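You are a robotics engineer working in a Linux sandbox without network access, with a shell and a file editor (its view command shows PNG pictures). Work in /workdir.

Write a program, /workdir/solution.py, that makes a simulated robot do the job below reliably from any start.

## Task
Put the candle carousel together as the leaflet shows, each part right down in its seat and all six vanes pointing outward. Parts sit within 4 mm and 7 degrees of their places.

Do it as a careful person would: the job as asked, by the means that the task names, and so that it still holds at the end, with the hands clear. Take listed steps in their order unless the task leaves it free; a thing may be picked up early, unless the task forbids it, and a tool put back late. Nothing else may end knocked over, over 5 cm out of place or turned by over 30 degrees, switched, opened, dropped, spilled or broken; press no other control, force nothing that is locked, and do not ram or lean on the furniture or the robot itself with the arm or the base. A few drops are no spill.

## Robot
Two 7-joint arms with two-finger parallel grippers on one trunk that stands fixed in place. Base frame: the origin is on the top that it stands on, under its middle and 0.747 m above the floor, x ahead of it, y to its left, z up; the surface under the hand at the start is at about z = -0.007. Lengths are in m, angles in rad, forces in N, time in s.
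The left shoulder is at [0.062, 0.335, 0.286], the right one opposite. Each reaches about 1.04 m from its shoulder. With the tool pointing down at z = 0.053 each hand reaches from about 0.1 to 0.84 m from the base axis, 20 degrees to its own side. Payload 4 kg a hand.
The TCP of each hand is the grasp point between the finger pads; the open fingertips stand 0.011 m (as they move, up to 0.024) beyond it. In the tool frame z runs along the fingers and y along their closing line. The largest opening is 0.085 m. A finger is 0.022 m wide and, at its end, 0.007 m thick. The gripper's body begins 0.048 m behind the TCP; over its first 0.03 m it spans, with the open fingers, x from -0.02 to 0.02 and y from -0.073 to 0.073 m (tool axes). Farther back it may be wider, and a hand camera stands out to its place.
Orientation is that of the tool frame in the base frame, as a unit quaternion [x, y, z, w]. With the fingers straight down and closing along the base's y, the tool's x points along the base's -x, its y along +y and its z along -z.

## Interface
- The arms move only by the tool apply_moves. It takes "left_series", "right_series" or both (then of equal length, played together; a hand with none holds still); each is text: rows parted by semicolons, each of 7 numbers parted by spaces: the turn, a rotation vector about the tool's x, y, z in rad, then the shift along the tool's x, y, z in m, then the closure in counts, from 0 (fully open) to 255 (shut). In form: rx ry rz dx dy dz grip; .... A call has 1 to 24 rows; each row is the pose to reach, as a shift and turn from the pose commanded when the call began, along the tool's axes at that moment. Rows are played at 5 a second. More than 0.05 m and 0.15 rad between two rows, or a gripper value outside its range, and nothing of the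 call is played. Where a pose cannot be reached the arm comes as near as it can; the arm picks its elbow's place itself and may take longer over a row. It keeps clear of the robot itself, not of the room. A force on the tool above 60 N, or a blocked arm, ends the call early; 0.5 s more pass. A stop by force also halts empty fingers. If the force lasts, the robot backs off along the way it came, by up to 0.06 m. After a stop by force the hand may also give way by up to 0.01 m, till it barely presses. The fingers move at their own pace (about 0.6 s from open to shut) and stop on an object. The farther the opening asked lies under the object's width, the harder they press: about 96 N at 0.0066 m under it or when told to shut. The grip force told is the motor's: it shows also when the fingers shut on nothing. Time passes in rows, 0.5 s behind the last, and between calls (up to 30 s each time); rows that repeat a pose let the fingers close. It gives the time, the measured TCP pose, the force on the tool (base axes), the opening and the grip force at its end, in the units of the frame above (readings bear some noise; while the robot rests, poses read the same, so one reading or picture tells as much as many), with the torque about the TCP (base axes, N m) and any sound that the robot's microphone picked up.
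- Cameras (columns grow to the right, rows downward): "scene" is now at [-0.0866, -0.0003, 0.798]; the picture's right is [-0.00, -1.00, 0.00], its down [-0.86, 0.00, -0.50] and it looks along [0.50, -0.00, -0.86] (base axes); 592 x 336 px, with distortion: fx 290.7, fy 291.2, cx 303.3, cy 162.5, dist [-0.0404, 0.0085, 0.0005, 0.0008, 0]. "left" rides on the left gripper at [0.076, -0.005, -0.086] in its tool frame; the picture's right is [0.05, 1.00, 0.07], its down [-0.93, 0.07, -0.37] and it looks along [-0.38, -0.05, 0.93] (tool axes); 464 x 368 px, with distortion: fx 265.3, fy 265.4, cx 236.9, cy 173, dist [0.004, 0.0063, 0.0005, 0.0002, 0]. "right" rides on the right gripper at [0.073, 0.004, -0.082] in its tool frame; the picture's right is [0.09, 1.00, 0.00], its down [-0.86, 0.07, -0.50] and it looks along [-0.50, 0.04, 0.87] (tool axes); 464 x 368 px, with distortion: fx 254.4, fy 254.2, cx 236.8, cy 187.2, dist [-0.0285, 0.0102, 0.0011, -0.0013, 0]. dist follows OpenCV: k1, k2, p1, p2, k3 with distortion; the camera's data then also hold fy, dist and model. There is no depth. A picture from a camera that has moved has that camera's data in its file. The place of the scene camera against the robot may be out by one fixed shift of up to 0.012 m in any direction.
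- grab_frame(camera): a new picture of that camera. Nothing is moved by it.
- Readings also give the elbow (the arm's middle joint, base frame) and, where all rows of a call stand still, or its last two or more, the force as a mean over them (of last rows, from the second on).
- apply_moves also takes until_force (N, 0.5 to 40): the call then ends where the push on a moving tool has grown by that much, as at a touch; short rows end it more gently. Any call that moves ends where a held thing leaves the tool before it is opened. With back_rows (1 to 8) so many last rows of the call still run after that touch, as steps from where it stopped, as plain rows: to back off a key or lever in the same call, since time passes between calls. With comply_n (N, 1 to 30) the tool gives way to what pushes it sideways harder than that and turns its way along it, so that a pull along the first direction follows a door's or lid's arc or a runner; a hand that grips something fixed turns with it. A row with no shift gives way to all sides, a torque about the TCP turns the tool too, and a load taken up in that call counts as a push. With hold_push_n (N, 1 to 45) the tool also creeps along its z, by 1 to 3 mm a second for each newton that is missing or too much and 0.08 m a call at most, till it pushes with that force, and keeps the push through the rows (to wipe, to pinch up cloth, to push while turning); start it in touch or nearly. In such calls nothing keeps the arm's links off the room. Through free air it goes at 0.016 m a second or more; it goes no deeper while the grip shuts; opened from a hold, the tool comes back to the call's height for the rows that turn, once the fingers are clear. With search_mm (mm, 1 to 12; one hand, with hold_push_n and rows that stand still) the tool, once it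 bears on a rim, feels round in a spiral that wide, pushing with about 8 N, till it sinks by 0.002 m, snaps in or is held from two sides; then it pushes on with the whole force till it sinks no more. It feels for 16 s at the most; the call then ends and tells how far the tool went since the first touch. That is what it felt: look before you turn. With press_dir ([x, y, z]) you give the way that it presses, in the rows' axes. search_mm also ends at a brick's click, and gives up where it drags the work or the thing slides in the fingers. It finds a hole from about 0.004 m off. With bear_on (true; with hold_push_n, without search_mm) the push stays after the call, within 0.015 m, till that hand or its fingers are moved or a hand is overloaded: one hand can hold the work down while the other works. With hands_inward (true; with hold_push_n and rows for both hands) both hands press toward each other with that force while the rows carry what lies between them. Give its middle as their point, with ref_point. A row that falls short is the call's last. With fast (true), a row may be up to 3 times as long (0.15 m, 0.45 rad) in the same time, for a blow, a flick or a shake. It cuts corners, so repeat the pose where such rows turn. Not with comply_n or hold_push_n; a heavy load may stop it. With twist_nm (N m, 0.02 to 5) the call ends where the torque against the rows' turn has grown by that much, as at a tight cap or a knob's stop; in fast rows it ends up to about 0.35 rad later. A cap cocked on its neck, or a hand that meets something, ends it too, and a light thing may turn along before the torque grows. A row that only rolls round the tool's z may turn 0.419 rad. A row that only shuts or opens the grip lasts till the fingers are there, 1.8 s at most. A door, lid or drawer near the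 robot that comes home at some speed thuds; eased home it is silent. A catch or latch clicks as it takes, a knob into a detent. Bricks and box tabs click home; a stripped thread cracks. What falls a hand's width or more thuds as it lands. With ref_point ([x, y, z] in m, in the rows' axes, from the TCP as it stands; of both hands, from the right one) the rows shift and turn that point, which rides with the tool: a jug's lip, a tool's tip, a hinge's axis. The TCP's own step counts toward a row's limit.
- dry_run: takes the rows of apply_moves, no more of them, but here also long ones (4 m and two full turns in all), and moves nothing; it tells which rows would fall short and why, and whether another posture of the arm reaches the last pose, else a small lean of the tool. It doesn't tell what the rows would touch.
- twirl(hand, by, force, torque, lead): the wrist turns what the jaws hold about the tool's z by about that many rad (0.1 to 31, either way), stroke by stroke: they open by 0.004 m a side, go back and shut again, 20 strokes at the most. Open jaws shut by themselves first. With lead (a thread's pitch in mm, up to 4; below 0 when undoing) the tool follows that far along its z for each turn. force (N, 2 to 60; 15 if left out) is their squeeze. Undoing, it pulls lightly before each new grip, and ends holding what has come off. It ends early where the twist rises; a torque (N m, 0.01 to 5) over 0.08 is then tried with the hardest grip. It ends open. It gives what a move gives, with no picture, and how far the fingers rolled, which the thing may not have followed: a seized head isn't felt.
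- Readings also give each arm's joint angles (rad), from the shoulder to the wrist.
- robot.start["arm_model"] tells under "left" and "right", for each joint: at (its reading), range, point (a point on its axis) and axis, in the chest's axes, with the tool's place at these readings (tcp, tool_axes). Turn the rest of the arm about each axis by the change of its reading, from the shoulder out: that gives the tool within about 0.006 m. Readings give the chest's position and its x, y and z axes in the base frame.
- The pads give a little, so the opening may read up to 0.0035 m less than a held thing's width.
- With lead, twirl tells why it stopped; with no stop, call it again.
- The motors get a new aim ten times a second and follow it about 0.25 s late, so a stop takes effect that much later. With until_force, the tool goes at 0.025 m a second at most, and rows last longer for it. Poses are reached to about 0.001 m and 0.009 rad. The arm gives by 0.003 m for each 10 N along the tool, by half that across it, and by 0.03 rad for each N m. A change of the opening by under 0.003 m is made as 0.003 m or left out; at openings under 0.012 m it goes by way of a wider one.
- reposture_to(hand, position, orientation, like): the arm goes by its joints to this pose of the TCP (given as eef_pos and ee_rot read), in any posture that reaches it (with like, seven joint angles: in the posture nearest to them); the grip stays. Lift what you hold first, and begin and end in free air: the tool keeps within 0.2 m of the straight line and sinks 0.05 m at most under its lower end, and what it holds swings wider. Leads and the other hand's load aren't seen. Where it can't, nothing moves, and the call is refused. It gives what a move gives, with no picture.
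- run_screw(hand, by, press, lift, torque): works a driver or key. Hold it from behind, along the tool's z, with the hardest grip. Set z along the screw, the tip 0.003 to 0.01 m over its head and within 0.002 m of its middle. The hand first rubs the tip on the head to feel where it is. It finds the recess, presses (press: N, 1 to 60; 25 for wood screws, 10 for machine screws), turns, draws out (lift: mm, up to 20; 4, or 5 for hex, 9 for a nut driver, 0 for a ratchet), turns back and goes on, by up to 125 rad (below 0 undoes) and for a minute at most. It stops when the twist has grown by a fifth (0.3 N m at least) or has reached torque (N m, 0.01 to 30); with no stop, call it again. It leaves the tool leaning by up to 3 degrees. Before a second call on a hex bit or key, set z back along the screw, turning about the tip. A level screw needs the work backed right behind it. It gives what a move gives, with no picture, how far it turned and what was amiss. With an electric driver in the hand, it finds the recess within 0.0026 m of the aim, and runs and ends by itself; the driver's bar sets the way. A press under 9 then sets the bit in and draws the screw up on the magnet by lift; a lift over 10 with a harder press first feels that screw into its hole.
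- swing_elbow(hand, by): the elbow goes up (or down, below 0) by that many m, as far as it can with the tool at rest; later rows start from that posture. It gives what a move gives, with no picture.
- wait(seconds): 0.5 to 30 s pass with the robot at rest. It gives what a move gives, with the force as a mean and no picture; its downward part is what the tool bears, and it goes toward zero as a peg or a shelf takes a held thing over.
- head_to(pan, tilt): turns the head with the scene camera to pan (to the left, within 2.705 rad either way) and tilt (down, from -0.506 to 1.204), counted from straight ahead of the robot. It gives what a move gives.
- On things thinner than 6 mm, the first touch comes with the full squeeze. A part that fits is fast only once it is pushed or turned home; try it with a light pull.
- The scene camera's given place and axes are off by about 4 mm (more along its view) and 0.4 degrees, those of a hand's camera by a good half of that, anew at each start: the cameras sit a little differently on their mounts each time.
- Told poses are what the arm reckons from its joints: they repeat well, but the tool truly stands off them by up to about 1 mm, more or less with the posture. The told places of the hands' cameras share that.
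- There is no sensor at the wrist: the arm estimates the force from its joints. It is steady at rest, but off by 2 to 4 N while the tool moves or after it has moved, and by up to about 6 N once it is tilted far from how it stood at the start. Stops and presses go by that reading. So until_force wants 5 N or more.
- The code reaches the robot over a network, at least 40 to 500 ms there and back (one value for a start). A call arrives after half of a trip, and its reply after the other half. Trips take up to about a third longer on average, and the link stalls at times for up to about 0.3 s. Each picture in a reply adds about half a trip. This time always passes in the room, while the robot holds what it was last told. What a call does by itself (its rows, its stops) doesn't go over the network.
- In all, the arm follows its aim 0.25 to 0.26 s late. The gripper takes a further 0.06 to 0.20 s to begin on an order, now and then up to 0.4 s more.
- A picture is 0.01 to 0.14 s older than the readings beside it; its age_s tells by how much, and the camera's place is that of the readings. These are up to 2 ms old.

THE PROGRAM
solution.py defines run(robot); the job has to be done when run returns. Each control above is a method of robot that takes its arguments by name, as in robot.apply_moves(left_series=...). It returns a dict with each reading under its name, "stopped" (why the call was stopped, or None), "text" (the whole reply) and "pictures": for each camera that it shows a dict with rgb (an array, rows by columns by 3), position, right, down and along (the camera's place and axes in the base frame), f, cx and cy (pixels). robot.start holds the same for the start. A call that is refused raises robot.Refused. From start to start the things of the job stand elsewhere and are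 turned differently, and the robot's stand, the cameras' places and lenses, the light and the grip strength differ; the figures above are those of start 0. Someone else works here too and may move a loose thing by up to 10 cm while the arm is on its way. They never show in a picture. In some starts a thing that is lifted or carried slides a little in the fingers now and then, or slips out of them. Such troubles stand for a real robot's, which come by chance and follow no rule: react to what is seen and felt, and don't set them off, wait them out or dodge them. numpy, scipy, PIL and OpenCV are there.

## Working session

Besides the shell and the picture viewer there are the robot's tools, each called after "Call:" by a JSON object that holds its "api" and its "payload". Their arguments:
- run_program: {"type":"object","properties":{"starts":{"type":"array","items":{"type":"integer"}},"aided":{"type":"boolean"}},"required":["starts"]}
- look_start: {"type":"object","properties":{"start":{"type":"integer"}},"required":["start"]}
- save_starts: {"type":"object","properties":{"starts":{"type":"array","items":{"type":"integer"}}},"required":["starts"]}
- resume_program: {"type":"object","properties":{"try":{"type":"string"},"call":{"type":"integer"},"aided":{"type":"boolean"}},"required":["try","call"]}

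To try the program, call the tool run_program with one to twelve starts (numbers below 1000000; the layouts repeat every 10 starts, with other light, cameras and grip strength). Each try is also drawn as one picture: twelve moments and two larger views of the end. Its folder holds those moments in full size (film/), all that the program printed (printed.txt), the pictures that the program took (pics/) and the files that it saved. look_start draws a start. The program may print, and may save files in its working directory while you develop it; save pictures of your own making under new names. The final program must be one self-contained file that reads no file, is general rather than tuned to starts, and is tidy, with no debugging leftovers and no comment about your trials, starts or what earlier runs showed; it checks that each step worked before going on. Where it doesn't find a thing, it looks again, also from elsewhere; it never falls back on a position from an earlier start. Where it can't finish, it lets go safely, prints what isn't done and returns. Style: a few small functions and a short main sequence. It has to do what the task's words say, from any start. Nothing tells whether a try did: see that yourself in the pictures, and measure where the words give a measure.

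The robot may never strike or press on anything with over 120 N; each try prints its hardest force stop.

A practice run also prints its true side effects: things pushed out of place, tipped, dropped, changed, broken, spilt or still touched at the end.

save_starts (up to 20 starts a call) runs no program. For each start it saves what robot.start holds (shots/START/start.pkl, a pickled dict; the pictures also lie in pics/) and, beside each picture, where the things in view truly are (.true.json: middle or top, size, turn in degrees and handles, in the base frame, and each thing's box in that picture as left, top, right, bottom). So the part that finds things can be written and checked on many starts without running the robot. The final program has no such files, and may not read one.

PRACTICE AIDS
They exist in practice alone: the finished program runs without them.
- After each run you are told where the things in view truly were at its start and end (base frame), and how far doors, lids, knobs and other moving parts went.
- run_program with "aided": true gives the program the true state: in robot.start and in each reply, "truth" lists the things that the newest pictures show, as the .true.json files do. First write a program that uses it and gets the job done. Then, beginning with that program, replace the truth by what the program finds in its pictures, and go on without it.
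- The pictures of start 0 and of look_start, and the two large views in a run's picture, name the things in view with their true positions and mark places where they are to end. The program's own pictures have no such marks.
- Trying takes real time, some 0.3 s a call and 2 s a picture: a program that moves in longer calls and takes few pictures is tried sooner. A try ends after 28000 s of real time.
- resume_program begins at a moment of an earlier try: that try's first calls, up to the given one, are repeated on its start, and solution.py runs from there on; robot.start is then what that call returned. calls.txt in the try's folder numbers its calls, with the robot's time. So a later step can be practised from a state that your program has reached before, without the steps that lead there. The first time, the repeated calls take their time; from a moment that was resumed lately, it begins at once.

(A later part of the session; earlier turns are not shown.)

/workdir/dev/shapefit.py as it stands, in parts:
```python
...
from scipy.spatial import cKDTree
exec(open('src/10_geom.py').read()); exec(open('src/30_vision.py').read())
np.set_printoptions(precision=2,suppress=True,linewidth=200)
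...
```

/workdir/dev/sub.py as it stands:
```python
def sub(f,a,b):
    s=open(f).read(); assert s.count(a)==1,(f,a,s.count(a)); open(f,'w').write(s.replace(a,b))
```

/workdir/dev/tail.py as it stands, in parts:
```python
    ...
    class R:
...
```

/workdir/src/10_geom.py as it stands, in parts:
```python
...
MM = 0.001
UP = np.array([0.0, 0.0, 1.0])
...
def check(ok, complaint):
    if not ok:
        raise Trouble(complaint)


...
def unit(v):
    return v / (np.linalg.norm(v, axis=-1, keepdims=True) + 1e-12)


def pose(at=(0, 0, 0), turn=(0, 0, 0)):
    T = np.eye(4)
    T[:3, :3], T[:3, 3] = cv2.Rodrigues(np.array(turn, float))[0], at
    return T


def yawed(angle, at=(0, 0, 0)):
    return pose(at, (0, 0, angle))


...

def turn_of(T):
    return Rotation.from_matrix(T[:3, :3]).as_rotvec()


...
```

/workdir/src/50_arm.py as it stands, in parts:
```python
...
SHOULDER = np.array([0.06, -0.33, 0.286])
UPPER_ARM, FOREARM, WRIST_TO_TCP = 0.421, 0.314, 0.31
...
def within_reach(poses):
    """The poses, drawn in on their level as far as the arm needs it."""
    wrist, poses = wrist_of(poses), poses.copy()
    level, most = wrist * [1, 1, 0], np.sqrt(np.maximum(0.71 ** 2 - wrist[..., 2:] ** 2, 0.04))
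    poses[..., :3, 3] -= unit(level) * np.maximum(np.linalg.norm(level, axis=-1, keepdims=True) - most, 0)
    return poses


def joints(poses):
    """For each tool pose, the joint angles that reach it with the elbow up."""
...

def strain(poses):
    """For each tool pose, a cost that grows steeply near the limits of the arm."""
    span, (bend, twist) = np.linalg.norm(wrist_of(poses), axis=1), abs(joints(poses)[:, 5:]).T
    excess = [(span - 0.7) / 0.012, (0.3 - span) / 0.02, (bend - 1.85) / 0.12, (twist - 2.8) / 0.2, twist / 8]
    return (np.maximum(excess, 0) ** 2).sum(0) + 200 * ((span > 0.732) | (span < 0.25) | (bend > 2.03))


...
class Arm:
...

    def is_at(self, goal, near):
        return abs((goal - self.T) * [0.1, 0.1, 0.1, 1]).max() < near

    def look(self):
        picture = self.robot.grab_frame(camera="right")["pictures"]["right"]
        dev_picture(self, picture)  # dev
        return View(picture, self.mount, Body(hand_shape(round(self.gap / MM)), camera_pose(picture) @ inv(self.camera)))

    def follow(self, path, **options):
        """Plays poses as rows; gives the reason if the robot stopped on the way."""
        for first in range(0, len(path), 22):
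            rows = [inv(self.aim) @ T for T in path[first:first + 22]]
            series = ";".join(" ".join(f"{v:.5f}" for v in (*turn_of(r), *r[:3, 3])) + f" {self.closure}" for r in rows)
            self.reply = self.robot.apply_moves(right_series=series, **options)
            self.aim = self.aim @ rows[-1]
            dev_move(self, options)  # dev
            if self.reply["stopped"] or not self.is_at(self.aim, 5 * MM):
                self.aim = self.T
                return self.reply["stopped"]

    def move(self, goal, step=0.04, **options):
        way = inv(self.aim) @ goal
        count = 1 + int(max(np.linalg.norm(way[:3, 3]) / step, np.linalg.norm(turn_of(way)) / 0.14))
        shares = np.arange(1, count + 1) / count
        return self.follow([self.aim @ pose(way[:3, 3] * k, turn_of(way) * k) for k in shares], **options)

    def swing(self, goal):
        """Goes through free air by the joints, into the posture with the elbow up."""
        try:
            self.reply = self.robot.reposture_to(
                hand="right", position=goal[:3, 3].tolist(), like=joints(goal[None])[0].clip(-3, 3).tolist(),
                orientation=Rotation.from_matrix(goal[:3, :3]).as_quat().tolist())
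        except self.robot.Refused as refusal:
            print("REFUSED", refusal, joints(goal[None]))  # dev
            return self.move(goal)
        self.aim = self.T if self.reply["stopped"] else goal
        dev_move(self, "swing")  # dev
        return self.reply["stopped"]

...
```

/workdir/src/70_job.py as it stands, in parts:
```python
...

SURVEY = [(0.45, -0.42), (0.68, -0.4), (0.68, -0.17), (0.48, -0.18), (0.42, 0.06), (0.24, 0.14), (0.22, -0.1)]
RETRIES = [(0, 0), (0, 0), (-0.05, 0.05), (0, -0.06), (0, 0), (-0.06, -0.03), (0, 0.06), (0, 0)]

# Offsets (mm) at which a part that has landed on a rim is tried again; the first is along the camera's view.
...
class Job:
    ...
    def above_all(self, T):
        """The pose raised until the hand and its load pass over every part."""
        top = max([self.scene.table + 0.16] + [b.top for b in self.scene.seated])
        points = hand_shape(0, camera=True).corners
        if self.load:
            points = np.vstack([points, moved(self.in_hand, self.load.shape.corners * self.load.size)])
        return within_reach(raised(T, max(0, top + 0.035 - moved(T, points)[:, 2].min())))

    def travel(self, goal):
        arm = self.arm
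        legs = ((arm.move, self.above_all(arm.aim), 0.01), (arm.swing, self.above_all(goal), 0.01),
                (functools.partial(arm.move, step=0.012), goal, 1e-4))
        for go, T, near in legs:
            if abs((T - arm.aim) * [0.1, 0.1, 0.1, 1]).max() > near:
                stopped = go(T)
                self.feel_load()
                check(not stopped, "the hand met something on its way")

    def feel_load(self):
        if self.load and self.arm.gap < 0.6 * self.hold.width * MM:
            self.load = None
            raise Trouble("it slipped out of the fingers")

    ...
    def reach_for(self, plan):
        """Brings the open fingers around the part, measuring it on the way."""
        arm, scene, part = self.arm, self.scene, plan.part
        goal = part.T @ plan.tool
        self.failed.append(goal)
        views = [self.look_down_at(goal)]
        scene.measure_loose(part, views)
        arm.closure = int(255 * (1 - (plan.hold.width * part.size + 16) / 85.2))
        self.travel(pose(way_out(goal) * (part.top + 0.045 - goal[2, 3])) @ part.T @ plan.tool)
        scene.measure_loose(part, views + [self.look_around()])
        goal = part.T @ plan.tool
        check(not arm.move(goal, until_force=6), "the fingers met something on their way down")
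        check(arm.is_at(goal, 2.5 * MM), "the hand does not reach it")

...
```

```bash
cd /workdir && python dev/brief.py 016; cat dev/brief.py; cat dev/L.sh; grep -v "mv \|^$\|^ *$" runs/016_start54/printed.txt | tail -120 | cut -c1-200
```

```text
# runs/016_start54/  |turn@0 size 0.994 -0. |fir@164 cost3 -0.1 |snow@214 -0.3 |cand@278 -0.5 |cand@324 -0.6 |cand@367 -0.2 |cand@410 -0.7 |post@459 1.9 |post@502 0.3 |beam@542 1. |hub@582 -0.2 |vane@625 cost41 0.2 |vane@673 cost42 S-0.4,1.4,4.4 1. |vane@727 cost47 1.3 |vane@795 cost45 0. |vane@849 cost43 0.8 |vane@898 cost40 cost5 <REFUSED it found no way there; nothing moved [[ 1.05  0.35  0.    1.96 -1.43  0.25 -3.01]]> <vane: it slipped out of the fingers> |vane@955 cost40 cost8 <REFUSED it found no way there; nothing moved [[ 0.86  0.82  0.    1.02 -0.76  1.51 -1.28]]> <vane: it had to be laid down anew> |vane@1052 cost40 cost14 <REFUSED it found no way there; nothing moved [[ 0.91  0.43 -0.    2.15  1.03 -0.69 -0.55]]> <vane: it had to be laid down anew> |vane@1160 cost6 <MISSED vane p177> <vane: the vane is not where it was seen> |vane@1210 cost40 cost4 <vane: it had to be laid down anew> |vane@1322 cost4 0.5

# runs/016_start55/  |turn@0 size 1.019 -0.1 |fir@160 cost4 <MISSED snowman p20> <fir: a part has been moved> |fir@171 cost4 <fir: the fingers met something on their way down> |fir@238 cost8 -0.6 |snow@335 cost5 -0.3 |cand@385 -0.5 |cand@426 -0.1 |cand@466 0.4 |cand@507 0.1 |post@555 1.1 |post@590 1.1 |beam@626 0.9 |hub@667 -0.3 |vane@707 cost5 1.2 |vane@756 cost4 0.8 |vane@801 1.2 |vane@853 cost4 1.3 |vane@902 cost4 -0.8 |vane@956 1.1

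# runs/016_start64/  |turn@0 size 0.994 0.1 |fir@141 cost3 -0.9 |snow@181 -0.3 |cand@238 -1.3 |cand@273 -0.8 |cand@308 0.1 |cand@344 0.9 |post@383 1.4 |post@416 1.1 |beam@447 1. |hub@478 0. |vane@512 cost41 0.4 |vane@551 cost41 0.4 |vane@593 cost42 0.6 |vane@634 cost45 0.4 |vane@678 cost43 1.1 |vane@714 cost40 cost5 <REFUSED it found no way there; nothing moved [[ 0.96  0.25  0.    2.12 -1.54  0.32 -2.82]]> <vane: it had to be laid down anew> |vane@774 cost4 <REFUSED it found no way there; nothing moved [[ 0.65  0.48  0.    1.31 -0.    1.35 -2.68]]> 0.8

# runs/016_start74/  |turn@0 size 0.993 0.2 |fir@145 cost3 -0.4 |snow@187 <snowman: the fingers met something on their way down> |snow@208 cost4 0.9 |cand@308 -0.8 |cand@350 -1.2 |cand@386 -0.4 |cand@422 0. |post@463 1.2 |post@498 0.3 |beam@530 0.4 |hub@563 -0.2 |vane@598 cost41 0.9 |vane@639 cost42 0.7 |vane@685 cost44 0.4 |vane@738 cost45 0.7 |vane@793 cost43 -0.1 |vane@831 cost40 cost5 <REFUSED it found no way there; nothing moved [[ 0.95  0.25  0.    2.12 -1.56  0.32 -2.81]]> <vane: it had to be laid down anew> |vane@894 cost3 0.6
import sys,glob,re
for d in sorted(glob.glob(f'runs/{sys.argv[1]}*/')):
    print('\n#',d,end=' ')
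    for l in open(d+'printed.txt'):
        l=l.rstrip()
        if 'SLIDE' in l: print(' S'+re.sub(r' +',',',l[l.rindex('[')+1:-1].strip()),end=''); continue
        if l.startswith('calibrated'): print(' size',l.split(']')[1].split()[0],end=''); continue
        if not l.strip() or ' mv ' in l or l.startswith(('found','  gap','  SEARCH')) or re.match(r'  p\d',l): continue
        if l.startswith('=='): w=l.split(); print(f' |{w[1][:4]}@{float(w[2]):.0f}',end='')
        elif l.startswith('  PUSH'): w=l.split('[')[1].strip(']').split(); print(' '+w[2],end='')
        elif l.startswith('  plan'):
            c=sum(map(float,l.split('[')[1].strip(']').split()))
            if c>3: print(f' cost{c:.0f}',end='')
        else: print(' <'+l.strip()[:100]+'>',end='')
    print()
awk -v a="$2" -v b="$3" '/^== /{t=$3+0; on=(t>=a-1 && t<b-1)} on' runs/$1/printed.txt | grep -v '^\s*$' | sed -E 's/\[[-0-9. ]{26,}\]//; s/stopped in row [0-9]+ \(right hand\)://; s/, .press_dir.*\]//; s/ +/ /g' | cut -c1-${4:-150}
  p102 carrier hub q 0.67 0.67 [ 0.1  0.2 -0.1] [ 0.5  0.  -0. ]
  PUSH vane 0 [ 0.4 -0.3  1. ]
  p103 seated vane q 0.50 0.50 [0.2 0.4 0. ] [-0.2 -0.1 -0. ]
== vane 727.3
  plan [ 2.1 40.   3.   2.3]
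  p104 approach vane q 0.67 0.74 [-1.9  0.1  0.1] [-1.2  0.5  0.1]
  p105 approach vane q 0.63 0.61 [0.  0.3 0.1] [-0.  -0.1  0. ]
  gap 0.0096 0.0095 Hold(point=(13, 0, 5.6), width=9.6, reach=3.6, slack=8, yaw=0, roll=0)
  p106 gripped vane q 0.00 0.00 [-0.4 -0.3 -0.1] [ 0.  -0.   0.1]
  p107 in hand vane q 0.84 0.84
  p107 carrier base q 0.55 0.55 [-0.3  0.5  0.1] [-0.  -0.   0.1]
  p108 in hand vane q 0.93 0.93
  p108 carrier hub q 0.74 0.74 [ 0.1 -0.3  0. ] [0.  0.2 0.1]
  p109 in hand vane q 0.98 0.98
  p109 carrier hub q 0.72 0.72 [-0.  -0.1  0. ] [-0.1 -0.1  0.1]
  PUSH vane 0 [0.6 1.  1.3]
  p110 seated vane q 0.61 0.61 [-0.6 -0.3 -0.2] [-0.1 -2.9  0.3]
== vane 794.7
  plan [40.   3.   2.2]
  p111 approach vane q 0.68 0.70 [-1.6 -0.6  0.3] [-1.3  0.5  0.1]
  p112 approach vane q 0.65 0.49 [ 0.2  0.3 -0.1] [ 0.1 -0.3 -0.1]
  gap 0.0096 0.0095 Hold(point=(13, 0, 5.6), width=9.6, reach=3.6, slack=8, yaw=0, roll=0)
  p113 gripped vane q 0.00 0.00 [-1.2 -0.2 -0.2] [ 0.  -0.1  0.2]
  p114 in hand vane q 0.83 0.83
  p114 carrier base q 0.56 0.56 [-0.4 -0.3  0.1] [ 0.   0.  -0.1]
  p115 in hand vane q 0.79 0.79
  p115 carrier hub q 0.67 0.67 [ 0.3 -0.2 -0.1] [-0.2 -0.   0.3]
  p116 in hand vane q 0.96 0.96
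  p116 carrier hub q 0.66 0.66 [ 0.  -0.1  0. ] [-0.1  0.   0.1]
  PUSH vane 0 [ 0.2 -0.4  0. ]
  p117 seated vane q 0.63 0.63 [ 1.  -0.6 -0.1] [2.1 1.2 0.2]
== vane 848.6
  plan [40.  3.]
  p118 approach vane q 0.61 0.63 [-1.1 -0.9  0.4] [-1.4  0.  -0.2]
  p119 approach vane q 0.60 0.65 [0.  0.2 0.5] [0.6 0.  0.1]
  gap 0.0096 0.0095 Hold(point=(13, 0, 5.6), width=9.6, reach=3.6, slack=8, yaw=0, roll=0)
  p120 gripped vane q 0.00 0.00 [ 0.1 -0.1  0.1] [-0.1 -0.1  0.7]
  p121 in hand vane q 0.77 0.77
  p121 carrier base q 0.58 0.58 [ 0.4  0.4 -0.3] [-0.   0.   0.1]
  p122 in hand vane q 0.82 0.82
  p122 carrier hub q 0.64 0.64 [-0.4  0.1  0.1] [0.6 0.3 0.4]
  p123 in hand vane q 0.83 0.83
  p123 carrier hub q 0.62 0.62 [-0.  -0.3 -0. ] [-0.4  0.   0.3]
  PUSH vane 0 [1.3 0.4 0.8]
  p124 seated vane q 0.47 0.47 [-0.3  0.5  0.1] [-0.5 -0.9 -0.1]
== vane 897.7
  plan [40]
  plan [5.]
  p132 approach vane q 0.68 0.68 [-0.5  0.5 -0. ] [-0.6  0.2 -0.4]
  p133 approach vane q 0.71 0.67 [ 0.3  0.2 -0.5] [ 0.1 -0.1 -0. ]
  gap 0.0119 0.0123 Hold(point=(16, 0, 5.6), width=12.4, reach=3.6, slack=8, yaw=0, roll=np.float64(67.5))
  p134 gripped vane q 0.00 0.00 [-0.1 -0.  -0. ] [ 0.   0.  -0.1]
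REFUSED it found no way there; nothing moved [[ 1.05  0.35  0.    1.96 -1.43  0.25 -3.01]]
vane: it slipped out of the fingers
== vane 954.8
  p141 carrier base q 0.53 0.53 [-0.2 -0.4 -0.4] [ 0.  -0.  -0.2]
found leaflet [ 530. -374.   -9.][0.67 0.15]0
found vane [ 752. -111.   11.][0.76 0.54]27
found rack [ 661. -216.   -7.][0.79 0.47]0
  plan [40]
  plan [7.7]
  p149 approach vane q 0.73 0.62 [ 0.4 -2.2  0.2] [2.4 1.4 1.5]
  p150 approach vane q 0.54 0.39 [-0.8  0.2  2.2] [-0.4  0.9  0.4]
  gap 0.0096 0.0123 Hold(point=(16, 0, 5.6), width=12.4, reach=3.6, slack=8, yaw=0, roll=np.float64(22.5))
  p151 gripped vane q 0.00 0.00 [0.4 0.2 0. ] [-0.   0.1  0.3]
REFUSED it found no way there; nothing moved [[ 0.86  0.82  0.    1.02 -0.76  1.51 -1.28]]
vane: it had to be laid down anew
== vane 1051.6
  p158 carrier base q 0.51 0.51 [0.2 0.2 0. ] [-0.   0.   0.1]
found leaflet [ 527. -360.  -10.][0.61 0.17]0
found vane [ 771. -176.    7.][0.7  0.63]155
found rack [ 661. -217.   -7.][0.82 0.49]0
  plan [40]
  plan [14.3]
  p166 approach vane q 0.62 0.61 [0.1 0.3 0.2] [-0.4  0.1 -0. ]
  p167 approach vane q 0.66 0.49 [0.1 0.1 0.1] [-0.1  0.2  0.1]
  gap 0.0075 0.0077 Hold(point=(0, 0, -7), width=7.7, reach=5, slack=8, yaw=-90, roll=180)
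  p168 gripped vane q 0.00 0.00 [ 0.2 -0.1  0.1] [-0.  -0.1 -0.1]
REFUSED it found no way there; nothing moved [[ 0.91  0.43 -0.    2.15  1.03 -0.69 -0.55]]
vane: it had to be laid down anew
== vane 1159.5
  p175 carrier base q 0.49 0.49 [-0.2 -0.1 -0.3] [-0.  -0.   0.1]
found leaflet [ 521. -368.  -11.][0.68 0.15]0
found vane [268. 232.   8.][0.76 0.67]27
found rack [ 637. -220.   -7.][0.75 0.44]0
  plan [5.8]
  p176 approach vane q 0.71 0.73 [-0.2  0.8  0.1] [-0.2 -0.4 -0.2]
MISSED vane p177
  p177 approach vane q 0.39 -0.12 [-0.2 -0.2  0.4] [-0.3 -0.1  0. ]
vane: the vane is not where it was seen
== vane 1209.8
  p184 carrier base q 0.53 0.53 [ 0.1 -0.2  0.4] [ 0.  -0.  -0.1]
found leaflet [ 523. -370.  -13.][0.7  0.15]0
found vane [191. 170.  -2.][0.65 0.56]86
found rack [ 640. -215.   -8.][0.74 0.46]0
  plan [40]
  plan [3.7]
  p192 approach vane q 0.68 0.67 [0.  0.7 0.4] [ 0.7 -0.4  0. ]
  p193 approach vane q 0.68 0.66 [-0.3 -0.   0.5] [-0.5  0.7  0.3]
  gap 0.0116 0.0112 Hold(point=(24, 0, 5.6), width=11.3, reach=3.6, slack=8, yaw=0, roll=90)
  p194 gripped vane q 0.00 0.00 [ 0.1 -0.4  0.2] [ 0.1 -0.  -0.4]
vane: it had to be laid down anew
== vane 1322.5
  p201 carrier base q 0.52 0.52 [ 0.   0.4 -0.1] [ 0. -0.  0.]
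found leaflet [ 530. -383.  -22.][0.67 0.56]0 [ 504. -335.  -11.][0.44 0.08]0
found vane [ 673. -361.    8.][0.65 0.68]27
found rack [ 661. -217.   -7.][0.83 0.49]0
  plan [4.]
  p202 approach vane q 0.72 0.68 [-0.2 -0.2 -0.1] [ 0.1  0.4 -0.1]
  p203 approach vane q 0.69 0.59 [-0.1  0.  -0.3] [-0.2 -0.1  0. ]
  gap 0.0096 0.0095 Hold(point=(13, 0, 5.6), width=9.6, reach=3.6, slack=8, yaw=0, roll=0)
  p204 gripped vane q 0.00 0.00 [ 0.1 -0.3 -0. ] [ 0.1 -0.1  0. ]
  p205 in hand vane q 0.82 0.82
  p205 carrier base q 0.53 0.53 [-0.1 -0.5  0.3] [ 0.  -0.   0.1]
  p206 in hand vane q 0.81 0.81
  p206 carrier hub q 0.59 0.59 [0.6 0.9 0.2] [-0.6 -1.1  0. ]
  p207 in hand vane q 0.81 0.81
  p207 carrier hub q 0.55 0.55 [-0.  -0.  -0.1] [-0.1 -0.2  0.2]
  PUSH vane 0 [0.7 0.6 0.5]
  p208 seated vane q 0.43 0.43 [0.3 0.5 0.1] [-0.3 -0.2 -0.3]
```

View /workdir/runs/016_start54/film.png

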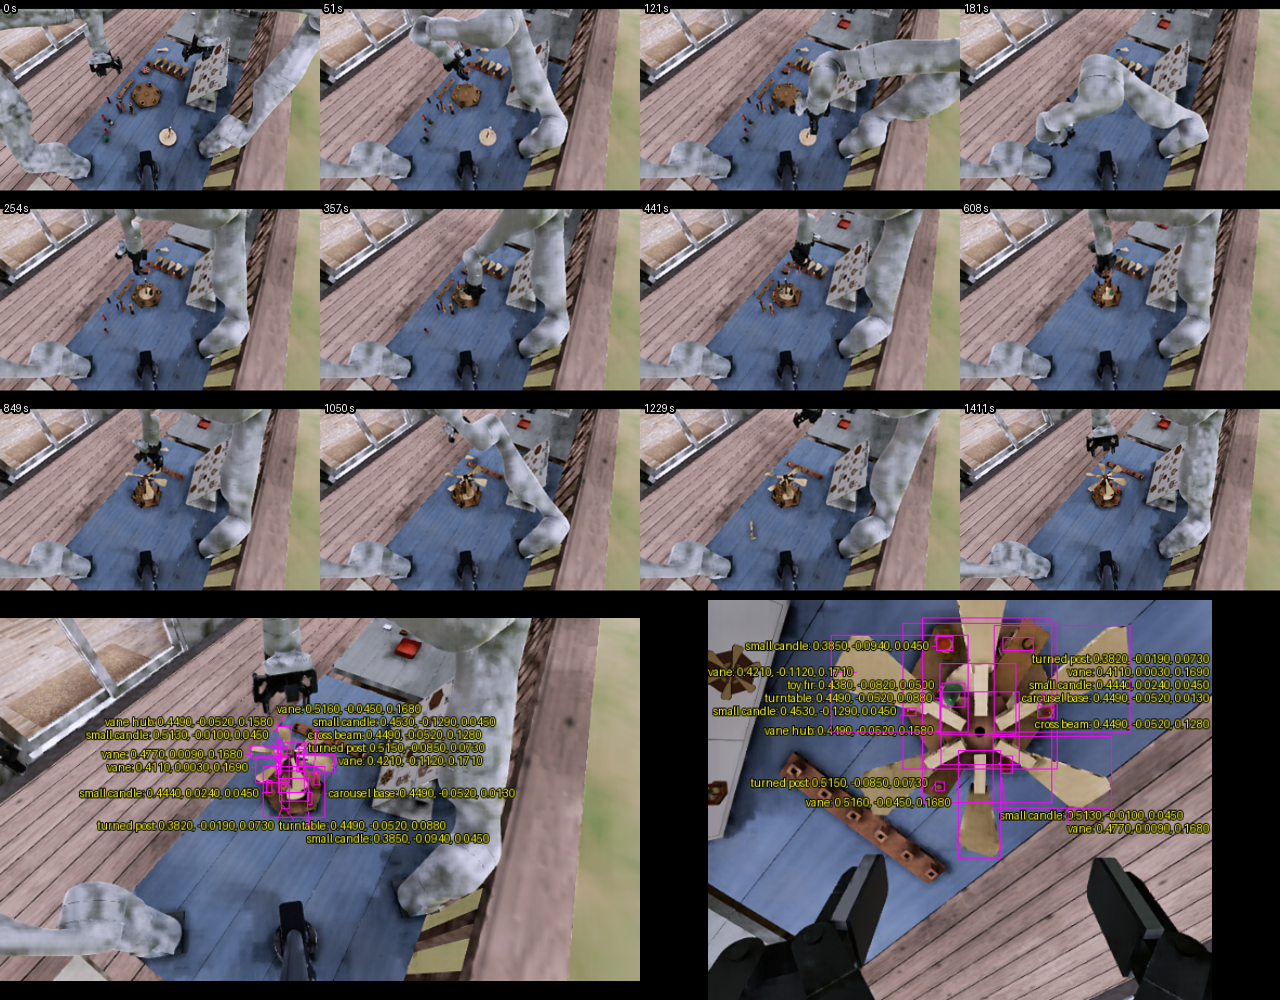

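```bash
cd /workdir && awk '/^== /{t=$3+0; on=(t>=896 && t<1200)} on' runs/016_start54/printed.txt | grep -v '^\s*$' | sed -E 's/ +/ /g' | cut -c1-190 | grep -v "swing *$" | head -120
```

```text
== vane 897.7
 plan [40]
 mv t=900 [429. -28. 307.] e [-1.1 -1. 0. ] [ 0.3 0.3 -0.1] F [1.0, -0.1, -1.7] gap 84.7 [ 0.7 0.4 0. 1.3 -0. 1.4 -1.6] 
 mv t=901 [429. -27. 307.] e [-0.9 -0.9 -0.5] [ 0.3 0.3 -0.1] F [1.0, -0.2, -1.5] gap 84.7 [ 0.7 0.4 0. 1.3 -0. 1.4 -1.6] 
 plan [5.]
 p132 approach vane q 0.68 0.68 [-0.5 0.5 -0. ] [-0.6 0.2 -0.4]
 mv t=943 [ 829. -208. 57.] e [-0.1 0.3 0.1] [ 0. -0.1 -0.1] F [0.4, 0.8, 1.2] gap 28.7 [0.2 1. 0.1 1.4 0.1 0. 1.3] 
 p133 approach vane q 0.71 0.67 [ 0.3 0.2 -0.5] [ 0.1 -0.1 -0. ]
 mv t=947 [ 856. -207. 26.] e [ 0.2 -0.4 -0.8] [ 0. 0.1 -0.2] F [0.1, -0.2, -0.6] gap 28.7 [0.2 1.1 0. 1.2 0.1 0.1 1.3] {'until_force': 6} 
 mv t=948 [ 856. -207. 27.] e [ 0.7 -0.3 0.9] [-0.3 -0.2 0. ] F [1.4, -0.3, 1.1] gap 11.9 [0.2 1.1 0.1 1.2 0.1 0.1 1.3] 
 gap 0.0119 0.0123 Hold(point=(16, 0, 5.6), width=12.4, reach=3.6, slack=8, yaw=0, roll=np.float64(67.5))
 p134 gripped vane q 0.00 0.00 [-0.1 -0. -0. ] [ 0. 0. -0.1]
 mv t=950 [ 856. -207. 51.] e [ 0.4 -0.1 -0.2] [ 0. 0.1 -0.2] F [-0.1, -0.4, -2.0] gap 11.9 [0.2 1.1 0. 1.2 0.1 0.1 1.3] 
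 mv t=952 [ 855. -206. 257.] e [-0.2 0.3 0.3] [ 0. 0.2 -0.2] F [0.2, 0.2, -1.2] gap 11.9 [ 0.2 0.8 -0. 1.1 0.1 0.6 1.3] 
REFUSED it found no way there; nothing moved [[ 1.05 0.35 0. 1.96 -1.43 0.25 -3.01]]
 mv t=955 [ 729. -111. 257.] e [ 444.9 -332. 0.3] [ 0.1 5.9 -61.5] F [1.2, -0.5, -0.1] gap 0.0 [ 0.1 0.6 -0.2 1.5 0.1 0.3 1.5] stopped in row 5 (right hand): the held thing left the tool; th
 mv TEXT ["right joints allow a turn about the tool's z of: [5.585, -2.269]", 'heard: thud', 'stopped in row 5 (right hand): the held thing left the tool; the commanded pose is now the measu
vane: it slipped out of the fingers
== vane 954.8
 mv t=956 [ 728. -112. 317.] e [-0.9 -0.3 -0.1] [-0. 0.2 -0.1] F [0.5, 0.7, -0.4] gap 0.0 [ 0.1 0.5 -0.3 1.4 0.1 0.4 1.5] 
 mv t=958 [ 729. -112. 317.] e [-0.6 -0.4 -0.3] [-0. 0.2 -0.1] F [0.1, 0.8, 0.1] gap 85.3 [ 0.1 0.5 -0.3 1.4 0.1 0.4 1.5] 
 p141 carrier base q 0.53 0.53 [-0.2 -0.4 -0.4] [ 0. -0. -0.2]
found leaflet [ 530. -374. -9.][0.67 0.15]0
found vane [ 752. -111. 11.][0.76 0.54]27
found rack [ 661. -216. -7.][0.79 0.47]0
 plan [40]
 mv t=992 [ 209. -137. 424.] e [ 0.5 -0.5 -0. ] [-0.1 -0.1 0.1] F [0.1, 0.5, -0.9] gap 85.3 [ 1.1 -0.5 0. 1.9 0.1 1.3 -0.1] 
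 mv t=993 [ 209. -137. 424.] e [ 0.4 -0.3 -0.4] [-0.1 -0. 0.2] F [0.1, 0.4, -1.0] gap 85.3 [ 1.1 -0.5 0. 1.9 0.1 1.3 -0.1] 
 plan [7.7]
 p149 approach vane q 0.73 0.62 [ 0.4 -2.2 0.2] [2.4 1.4 1.5]
 mv t=1033 [ 760. -117. 68.] e [ 0.2 -0.5 -0.3] [ 0. -0.2 -0.2] F [0.1, 0.3, 2.7] gap 28.1 [0.6 1.2 0. 0.7 0.6 1.2 1.5] 
 p150 approach vane q 0.54 0.39 [-0.8 0.2 2.2] [-0.4 0.9 0.4]
 mv t=1036 [ 759. -117. 37.] e [ 0.5 0.1 -0.3] [ 0.2 -0.1 -0. ] F [0.7, 0.3, 1.5] gap 28.1 [0.6 1.3 0. 0.7 0.6 1.2 1.5] {'until_force': 6} 
 mv t=1037 [ 760. -116. 41.] e [1.3 1.2 3.1] [-0.1 -0.2 0. ] F [0.9, 0.7, 4.7] gap 9.6 [0.6 1.3 0. 0.7 0.6 1.2 1.5] 
 gap 0.0096 0.0123 Hold(point=(16, 0, 5.6), width=12.4, reach=3.6, slack=8, yaw=0, roll=np.float64(22.5))
 p151 gripped vane q 0.00 0.00 [0.4 0.2 0. ] [-0. 0.1 0.3]
 mv t=1039 [ 759. -117. 63.] e [ 0.3 -0.1 0.2] [-0.2 0. -0. ] F [-0.5, -0.2, 1.4] gap 9.6 [0.6 1.2 0. 0.7 0.6 1.2 1.5] 
 mv t=1042 [ 737. -130. 272.] e [ 0. 0.2 -0.4] [-0. 0. 0.1] F [0.6, 0.6, 0.4] gap 9.6 [0.5 1. 0. 0.5 0.6 1.6 1.7] 
REFUSED it found no way there; nothing moved [[ 0.86 0.82 0. 1.02 -0.76 1.51 -1.28]]
 mv t=1044 [ 698. -100. 272.] e [ 431.2 -341.1 5.1] [ 12.8 -3.4 146.8] F [1.5, 0.5, 0.1] gap 9.6 [0.6 1.2 0.1 0. 0.5 2. 1.7] 
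 mv t=1045 [696. -99. 270.] e [ 191.4 -152. 87.4] [ 5.6 -1.5 65.4] F [1.1, 0.3, 1.5] gap 9.6 [0.6 1.2 0.1 0. 0.5 2. 1.7] 
 mv t=1046 [692. -98. 269.] e [ 425.2 -338.3 230. ] [ 12.6 -3.6 145.3] F [0.2, -0.1, 0.7] gap 9.6 [0.6 1.2 0.1 0. 0.5 2. 1.7] {'until_force': 7} 
 mv t=1047 [692. -98. 269.] e [ 0. -0. -0.1] [ 0. -0. -0.] F [0.2, -0.1, 0.8] gap 18.0 [0.6 1.2 0.1 0. 0.5 2. 1.7] 
 mv t=1048 [692. -98. 272.] e [ -1.8 -1. -26.7] [ 0. -0.1 0.1] F [1.0, -1.1, -0.4] gap 18.0 [0.6 1.2 0.1 0. 0.5 2. 1.7] 
 mv t=1050 [ 670. -113. 272.] e [-0.4 0.3 0.4] [-0.1 0.1 -0. ] F [0.0, 0.2, 1.3] gap 18.0 [0.6 1. 0.1 0.5 0.5 1.7 1.5] 
 mv t=1052 [ 670. -113. 272.] e [-0.2 -0. -0.1] [-0. 0.1 -0.1] F [0.2, 0.2, 1.2] gap 84.7 [0.6 1. 0.1 0.5 0.5 1.7 1.5] 
vane: it had to be laid down anew
== vane 1051.6
 mv t=1053 [ 650. -127. 332.] e [-0.7 0.2 -0.1] [ 0. 0.3 -0. ] F [0.1, 0.0, -0.5] gap 84.7 [0.6 0.9 0.1 0.5 0.5 1.8 1.6] 
 mv t=1054 [ 650. -127. 332.] e [-0.5 -0.1 -0.2] [-0.1 0.2 -0.2] F [-0.3, 0.1, 0.3] gap 84.7 [0.6 0.9 0.1 0.5 0.5 1.8 1.6] 
 p158 carrier base q 0.51 0.51 [0.2 0.2 0. ] [-0. 0. 0.1]
found leaflet [ 527. -360. -10.][0.61 0.17]0
found vane [ 771. -176. 7.][0.7 0.63]155
found rack [ 661. -217. -7.][0.82 0.49]0
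 plan [40]
 mv t=1088 [168. -88. 425.] e [0.1 0. 0.7] [-0.2 -0.1 0.1] F [-0.4, 0.8, -0.8] gap 84.7 [ 1.2 -0.5 0. 1.9 0.1 1.2 -0. ] 
 mv t=1089 [168. -88. 424.] e [0.1 0.1 0.4] [-0.3 -0.1 0.1] F [-0.6, 0.6, -1.0] gap 84.7 [ 1.2 -0.5 0. 1.9 0.1 1.2 -0. ] 
 plan [14.3]
 p166 approach vane q 0.62 0.61 [0.1 0.3 0.2] [-0.4 0.1 -0. ]
 mv t=1131 [ 757. -164. 67.] e [-0.4 -0.3 -0.4] [ 0.2 0. -0. ] F [-0.9, -0.3, 0.8] gap 24.1 [0.6 1. 0.1 1.3 1. 0.7 1.4] 
 p167 approach vane q 0.66 0.49 [0.1 0.1 0.1] [-0.1 0.2 0.1]
 mv t=1135 [ 756. -166. 30.] e [-0.4 -0.2 0. ] [ 0.3 0. -0.2] F [0.9, -0.4, 0.6] gap 24.1 [0.6 1.1 0.2 1.3 1. 0.6 1.3] {'until_force': 6} 
 mv t=1136 [ 756. -166. 30.] e [-0.4 -0.2 0. ] [-0.1 0.1 -0.2] F [0.3, 0.2, 0.1] gap 7.5 [0.6 1.1 0.2 1.3 1. 0.7 1.3] 
 gap 0.0075 0.0077 Hold(point=(0, 0, -7), width=7.7, reach=5, slack=8, yaw=-90, roll=180)
 p168 gripped vane q 0.00 0.00 [ 0.2 -0.1 0.1] [-0. -0.1 -0.1]
 mv t=1138 [ 756. -166. 56.] e [-0.4 -0.6 0.4] [-0.1 0.1 -0.2] F [0.4, 0.0, 0.1] gap 7.5 [0.6 1.1 0.2 1.3 1. 0.7 1.4] 
 mv t=1141 [ 756. -167. 261.] e [-0.2 -0.8 0.3] [-0.2 -0. -0.1] F [0.3, 0.3, -0.2] gap 7.5 [ 0.5 0.8 -0. 1.2 0.9 1. 1.8] 
REFUSED it found no way there; nothing moved [[ 0.91 0.43 -0. 2.15 1.03 -0.69 -0.55]]
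 mv t=1146 [271. 213. 255.] e [ 0.7 0.1 -0.3] [-0.1 0. 0.1] F [-0.3, -0.1, -1.4] gap 7.5 [ 0.1 0.9 -1.3 2.1 -0.6 -0.3 1.4] 
 mv t=1151 [270. 213. 61.] e [-0.3 -0.1 -1. ] [-0. 0.1 0.2] F [0.1, 0.3, -1.4] gap 7.5 [ 0.2 1.5 -1.1 2.2 -0.1 -0.7 1.5] 
 mv t=1153 [270. 212. 27.] e [-0.3 -0.4 -0.6] [-0.1 0. 0.1] F [-0.9, -0.3, -1.5] gap 7.5 [ 0.2 1.6 -1.1 2.1 -0. -0.7 1.5] {'until_force': 7} 
 mv t=1154 [270. 212. 27.] e [-0.2 -0.4 -0.4] [-0.1 0. 0.1] F [-0.8, -0.3, -1.4] gap 15.9 [ 0.2 1.6 -1.1 2.1 -0. -0.7 1.5] 
 mv t=1156 [270. 212. 57.] e [-0.3 -0.5 -0.3] [-0.1 0. 0.1] F [0.7, 0.2, -2.7] gap 15.9 [ 0.2 1.5 -1.1 2.2 -0.1 -0.7 1.5] 
 mv t=1158 [270. 212. 245.] e [ 0.2 -0.4 0.7] [-0.2 -0.1 0.2] F [0.3, 1.1, -1.5] gap 15.9 [ 0.1 0.9 -1.3 2.1 -0.5 -0.4 1.4] 
 mv t=1160 [270. 212. 244.] e [ 0.2 -0.4 -0.3] [-0.1 0. 0.1] F [0.3, 1.0, -1.7] gap 85.3 [ 0.1 0.9 -1.3 2.1 -0.5 -0.4 1.4] 
vane: it had to be laid down anew
== vane 1159.5
 mv t=1161 [271. 212. 304.] e [ 0.5 -0.6 -0.3] [-0.2 -0. 0.1] F [-0.5, 0.3, -2.3] gap 85.3 [ 0. 0.7 -1.3 2.1 -0.6 -0.2 1.4] 
 mv t=1162 [271. 212. 304.] e [ 0.4 -0.5 -0.4] [-0.1 0. 0.1] F [-0.4, -0.2, -2.4] gap 85.3 [ 0. 0.7 -1.3 2.1 -0.6 -0.2 1.4] 
 p175 carrier base q 0.49 0.49 [-0.2 -0.1 -0.3] [-0. -0. 0.1]
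found leaflet [ 521. -368. -11.][0.68 0.15]0
found vane [268. 232. 8.][0.76 0.67]27
found rack [ 637. -220. -7.][0.75 0.44]0
 plan [5.8]
 p176 approach vane q 0.71 0.73 [-0.2 0.8 0.1] [-0.2 -0.4 -0.2]
 mv t=1210 [276. 259. 64.] e [ 0.3 -0.1 0.6] [-0.1 0.1 0.1] F [0.4, 0.1, 1.1] gap 26.1 [1.3 1.4 0. 0.2 0.3 1.9 2. ] 
MISSED vane p177
 p177 approach vane q 0.39 -0.12 [-0.2 -0.2 0.4] [-0.3 -0.1 0. ]
vane: the vane is not where it was seen
```

```bash
cd /workdir && cat > dev/refus.py <<'E'
import glob,re,sys
sys.path.insert(0,'.')
import numpy as np, solution as S
from scipy.spatial.transform import Rotation as R
def fk(q):
    r1=R.from_euler('ZY',q[:2]); e=S.SHOULDER+r1.apply([0,0,S.UPPER_ARM])
    r2=r1*R.from_euler('ZY',[-q[2],q[3]]); w=e+r2.apply([0,0,S.FOREARM])
    r3=r2*R.from_euler('ZY',[-q[4],q[5]]); return w+r3.apply([0,0,S.WRIST_TO_TCP])
def stats(a,b):
    P=np.array([fk(a+(b-a)*k) for k in np.linspace(0,1,21)])
    d=S.unit(P[-1]-P[0]); off=np.linalg.norm(np.cross(P-P[0],d),axis=1).max()
    return np.linalg.norm(P[-1]-P[0]),off,min(P[0,2],P[-1,2])-P[:,2].min(),abs(b-a).max(),P[0],P[-1]
acc=[]
for f in sorted(glob.glob('runs/*/printed.txt')):
    q=None
    for l in open(f):
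        if l.startswith('REFUSED') and q is not None and '[[' in l:
            g=np.array(l.split('[[')[1].split(']]')[0].split(),float)
            s=stats(q,g); print(f[5:18],q,g,np.round(s[:4],2),s[4],s[5])
        m=re.search(r'gap [\d.]+ \[([-\d. ]+)\]',l)
        if m and ' mv ' in l:
            n=np.array(m.group(1).split(),float)
            if 'swing' in l and q is not None and len(n)==7: acc.append(stats(q,n)[:4])
            q=n
acc=np.array(acc); print(len(acc)); print(np.percentile(acc,[50,90,99,99.9,100],axis=0))
E
python dev/refus.py
```

```text
008_start32/p [ 0.6  0.3  0.   1.8 -0.   1.  -1.5] [ 0.88  0.89  0.    2.24 -1.53 -2.09 -3.12] [0.24 0.23 0.04 3.09] [ 0.4  -0.1   0.22] [ 0.48 -0.24  0.39]
008_start32/p [ 1.2 -0.5  0.   2.1  0.2  1.1 -0.3] [ 0.88  0.89  0.    2.24 -1.53 -2.09 -3.12] [0.31 0.31 0.04 3.19] [ 0.2  -0.12  0.37] [ 0.48 -0.24  0.39]
010_start41/p [ 0.6  0.5 -0.   1.4  0.   1.4 -0.1] [ 1.26  1.03  0.    0.55 -0.09  2.08 -0.19] [0.34 0.04 0.   0.85] [ 0.43 -0.08  0.25] [0.2  0.17 0.23]
010_start42/p [ 0.7  0.3 -0.   2.   0.   1.4  0. ] [ 0.64  1.05 -0.    0.53  0.01  2.08  0.02] [0.33 0.02 0.   1.47] [ 0.21 -0.2   0.22] [ 0.48 -0.02  0.22]
010_start43/p [ 0.5  0.1 -0.   2.1 -0.6  1.6 -0.6] [ 0.22  1.02  0.    0.54 -0.4   2.39 -0.53] [0.38 0.06 0.   1.56] [ 0.1  -0.11  0.32] [ 0.48 -0.15  0.31]
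010_start43/p [ 0.7 -0.5  0.   2.1 -0.2  1.1  0.4] [ 0.22  1.02  0.    0.53 -0.4   2.39 -0.53] [0.28 0.08 0.   1.57] [ 0.21 -0.13  0.37] [ 0.48 -0.15  0.31]
010_start43/p [ 0.7 -0.5  0.   2.1 -0.2  1.1  0.4] [ 0.22  1.02  0.    0.53 -0.4   2.39 -0.53] [0.28 0.08 0.   1.57] [ 0.21 -0.13  0.37] [ 0.48 -0.15  0.31]
010_start43/p [ 0.7 -0.5  0.   2.1 -0.2  1.2  0.4] [ 0.22  1.02  0.    0.53 -0.4   2.39 -0.53] [0.3  0.09 0.   1.57] [ 0.19 -0.15  0.36] [ 0.48 -0.15  0.31]
010_start43/p [ 0.7 -0.5  0.   2.1 -0.2  1.1  0.4] [ 0.22  1.02  0.    0.53 -0.4   2.39 -0.53] [0.28 0.08 0.   1.57] [ 0.21 -0.13  0.37] [ 0.48 -0.15  0.31]
010_start44/p [ 1.6  0.5 -0.1  1.6  0.7  0.9  1.6] [ 0.74  1.05 -0.    0.54  0.08  2.08  0.17] [0.38 0.05 0.01 1.43] [0.15 0.23 0.23] [0.46 0.01 0.22]
010_start45/p [ 0.8  0.5 -0.   1.6  0.2  1.5  0.4] [ 1.36  1.04  0.    0.54 -0.04  2.09 -0.07] [0.36 0.05 0.   1.06] [ 0.34 -0.13  0.22] [0.16 0.18 0.23]
010_start48/p [ 1.4  0.4  0.   1.7 -0.4  0.5 -2.4] [ 1.06  0.75 -0.    1.13  0.31  1.68  0.64] [0.36 0.05 0.03 3.04] [0.11 0.27 0.26] [0.37 0.03 0.23]
011_start58/p [ 0.6  0.3 -0.   1.8  0.   1.1 -0.1] [ 1.49  0.7   0.    1.1  -0.    1.34 -2.79] [0.45 0.07 0.   2.69] [ 0.37 -0.12  0.22] [0.11 0.25 0.23]
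013_start1005 [-0.5  0.9 -0.3  1.7 -0.8  1.8 -2.1] [ 0.29  0.15  0.    1.79 -0.    1.2  -3.03] [0.03 0.08 0.05 0.93] [ 0.39 -0.2   0.29] [ 0.4  -0.23  0.28]
013_start1005 [ 0.4  1.  -0.   0.5  0.5  1.7  2.5] [ 0.56  0.01  0.    1.88 -0.    1.25 -0.68] [0.4  0.05 0.   3.18] [ 0.71 -0.21  0.26] [ 0.32 -0.17  0.3 ]
013_start58/p [ 0.5  0.3 -0.   1.8  0.   1.1 -0.1] [ 1.48  0.7  -0.    1.11  0.    1.33  0.72] [0.48 0.08 0.   0.98] [ 0.39 -0.15  0.22] [0.11 0.24 0.22]
016_start54/p [ 0.2  0.8 -0.   1.1  0.1  0.6  1.3] [ 1.05  0.35  0.    1.96 -1.43  0.25 -3.01] [0.68 0.11 0.   4.31] [ 0.83 -0.19  0.23] [0.29 0.22 0.26]
016_start54/p [0.5 1.  0.  0.5 0.6 1.6 1.7] [ 0.86  0.82  0.    1.02 -0.76  1.51 -1.28] [0.62 0.08 0.06 2.98] [ 0.74 -0.16  0.28] [0.27 0.24 0.27]
016_start54/p [ 0.5  0.8 -0.   1.2  0.9  1.   1.8] [ 0.91  0.43 -0.    2.15  1.03 -0.69 -0.55] [0.63 0.13 0.03 2.35] [ 0.75 -0.19  0.23] [0.27 0.21 0.25]
016_start64/p [ 0.1  0.8 -0.   1.1 -0.   0.5  1.5] [ 0.96  0.25  0.    2.12 -1.54  0.32 -2.82] [0.71 0.12 0.   4.32] [ 0.86 -0.25  0.25] [0.28 0.16 0.26]
016_start64/p [ 1.3  1.  -0.   0.5  0.3  2.   1.9] [ 0.65  0.48  0.    1.31 -0.    1.35 -2.68] [0.27 0.03 0.   4.58] [0.29 0.19 0.26] [ 0.46 -0.03  0.28]
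016_start74/p [ 0.1  0.8 -0.1  1.1  0.1  0.6  1.4] [ 0.95  0.25  0.    2.12 -1.56  0.32 -2.81] [0.66 0.11 0.   4.21] [ 0.84 -0.21  0.23] [0.29 0.16 0.26]
2762
[[0.23 0.02 0.   0.6 ]
 [0.34 0.05 0.   2.3 ]
 [0.52 0.11 0.02 4.8 ]
 [0.65 0.16 0.06 5.55]
 [0.72 0.18 0.09 5.8 ]]
```

```bash
cd /workdir && cat > /tmp/e.py <<'E'
import sys; sys.path.insert(0,'dev')
from sub import sub
f='src/50_arm.py'
sub(f,'''def strain(poses):''','''def tool_pose(angles):
    """The tool pose at these joint angles."""
    (bearing, shoulder, _, elbow, roll, bend, twist), T = angles, pose(SHOULDER)
    for turn, lean, length in ((bearing, shoulder, UPPER_ARM), (0, elbow, FOREARM), (-roll, bend, WRIST_TO_TCP)):
        T = T @ yawed(turn) @ pose(turn=(0, lean, 0)) @ pose(UP * length)
    return T @ yawed(np.pi - twist)


def strain(poses):''')
sub(f,'''    def swing(self, goal):
        """Goes through free air by the joints, into the posture with the elbow up."""
        try:
            self.reply = self.robot.reposture_to(
                hand="right", position=goal[:3, 3].tolist(), like=joints(goal[None])[0].clip(-3, 3).tolist(),
                orientation=Rotation.from_matrix(goal[:3, :3]).as_quat().tolist())
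        except self.robot.Refused as refusal:
            print("REFUSED", refusal, joints(goal[None]))  # dev
            return self.move(goal)
''','''    def swing(self, goal, splits=2):
        """Goes through free air by the joints, into the posture with the elbow up; if need be in stages."""
        angles = joints(np.array([self.aim, goal])).clip(-3, 3)
        try:
            self.reply = self.robot.reposture_to(hand="right", position=goal[:3, 3].tolist(), like=angles[1].tolist(),
                                                 orientation=Rotation.from_matrix(goal[:3, :3]).as_quat().tolist())
        except self.robot.Refused:
            print("REFUSED", splits, joints(goal[None]))  # dev
            if not splits:
                return self.move(goal)
            halfway = tool_pose(angles.mean(0))
            halfway[2, 3] = max(self.aim[2, 3], goal[2, 3]) + 0.02
            return self.swing(within_reach(halfway), splits - 1) or self.swing(goal, splits - 1)
''')
f='src/70_job.py'
sub(f,'''        arm = self.arm
        legs = ((arm.move, self.above_all(arm.aim), 0.01), (arm.swing, self.above_all(goal), 0.01),
                (functools.partial(arm.move, step=0.012), goal, 1e-4))
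        for go, T, near in legs:
            if abs((T - arm.aim) * [0.1, 0.1, 0.1, 1]).max() > near:
                stopped = go(T)
                self.feel_load()
                check(not stopped, "the hand met something on its way")
''','''        """Goes up, across and down to a pose."""
        arm = self.arm
        legs = ((arm.move, self.above_all(arm.aim), 0.01), (arm.swing, self.above_all(goal), 0.01),
                (functools.partial(arm.move, step=0.012), goal, 1e-4))
        for leg, (go, T, near) in enumerate(legs):
            if apart(T, arm.aim) > near:
                stopped = go(T)
                self.feel_load()
                check(not stopped, "the hand met something on its way")
                check(leg == 0 or apart(T, arm.T) < 0.02, "the hand does not get there")
''')
sub(f,'''check(arm.is_at(goal, 2.5 * MM), "the hand''','''check(apart(goal, arm.T) < 2.5 * MM, "the hand''')
sub(f,'''RETRIES = [(0, 0), (0, 0), (-0.05, 0.05), (0, -0.06), (0, 0), (-0.06, -0.03), (0, 0.06), (0, 0)]
''','''
# For each attempt at a part, how far the camera's places are shifted for another look.
RETRIES = [(0, 0), (0, 0)] + [(-0.05, 0.05), (0, -0.06), (-0.06, -0.03), (0, 0.06), (0, 0)] * 2
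''')
sub(f,'''SURVEY = [''','''# The camera's places for a look over the table.
SURVEY = [''')
f='src/50_arm.py'
sub(f,'''    def is_at(self, goal, near):
        return abs((goal - self.T) * [0.1, 0.1, 0.1, 1]).max() < near

''','')
sub(f,'''or not self.is_at(self.aim, 5 * MM):''','''or apart(self.aim, self.T) > 5 * MM:''')
f='src/10_geom.py'
sub(f,'''def turn_of(T):''','''def apart(one, other):
    """Roughly how far two poses differ, with a radian counting as 0.1 m."""
    return abs((one - other) * [0.1, 0.1, 0.1, 1]).max()


def turn_of(T):''')
E
python /tmp/e.py && python build.py && python - <<'E'
import numpy as np, solution as S
q=np.array([0.9,0.4,0,1.9,-1.2,0.5,-2.5]); T=S.tool_pose(q); print(S.joints(T[None]))
E
grep -n "is_at" src/*.py dev/*.py
```

```text
1232 lines
[[ 0.9  0.4  0.   1.9 -1.2  0.5 -2.5]]
```

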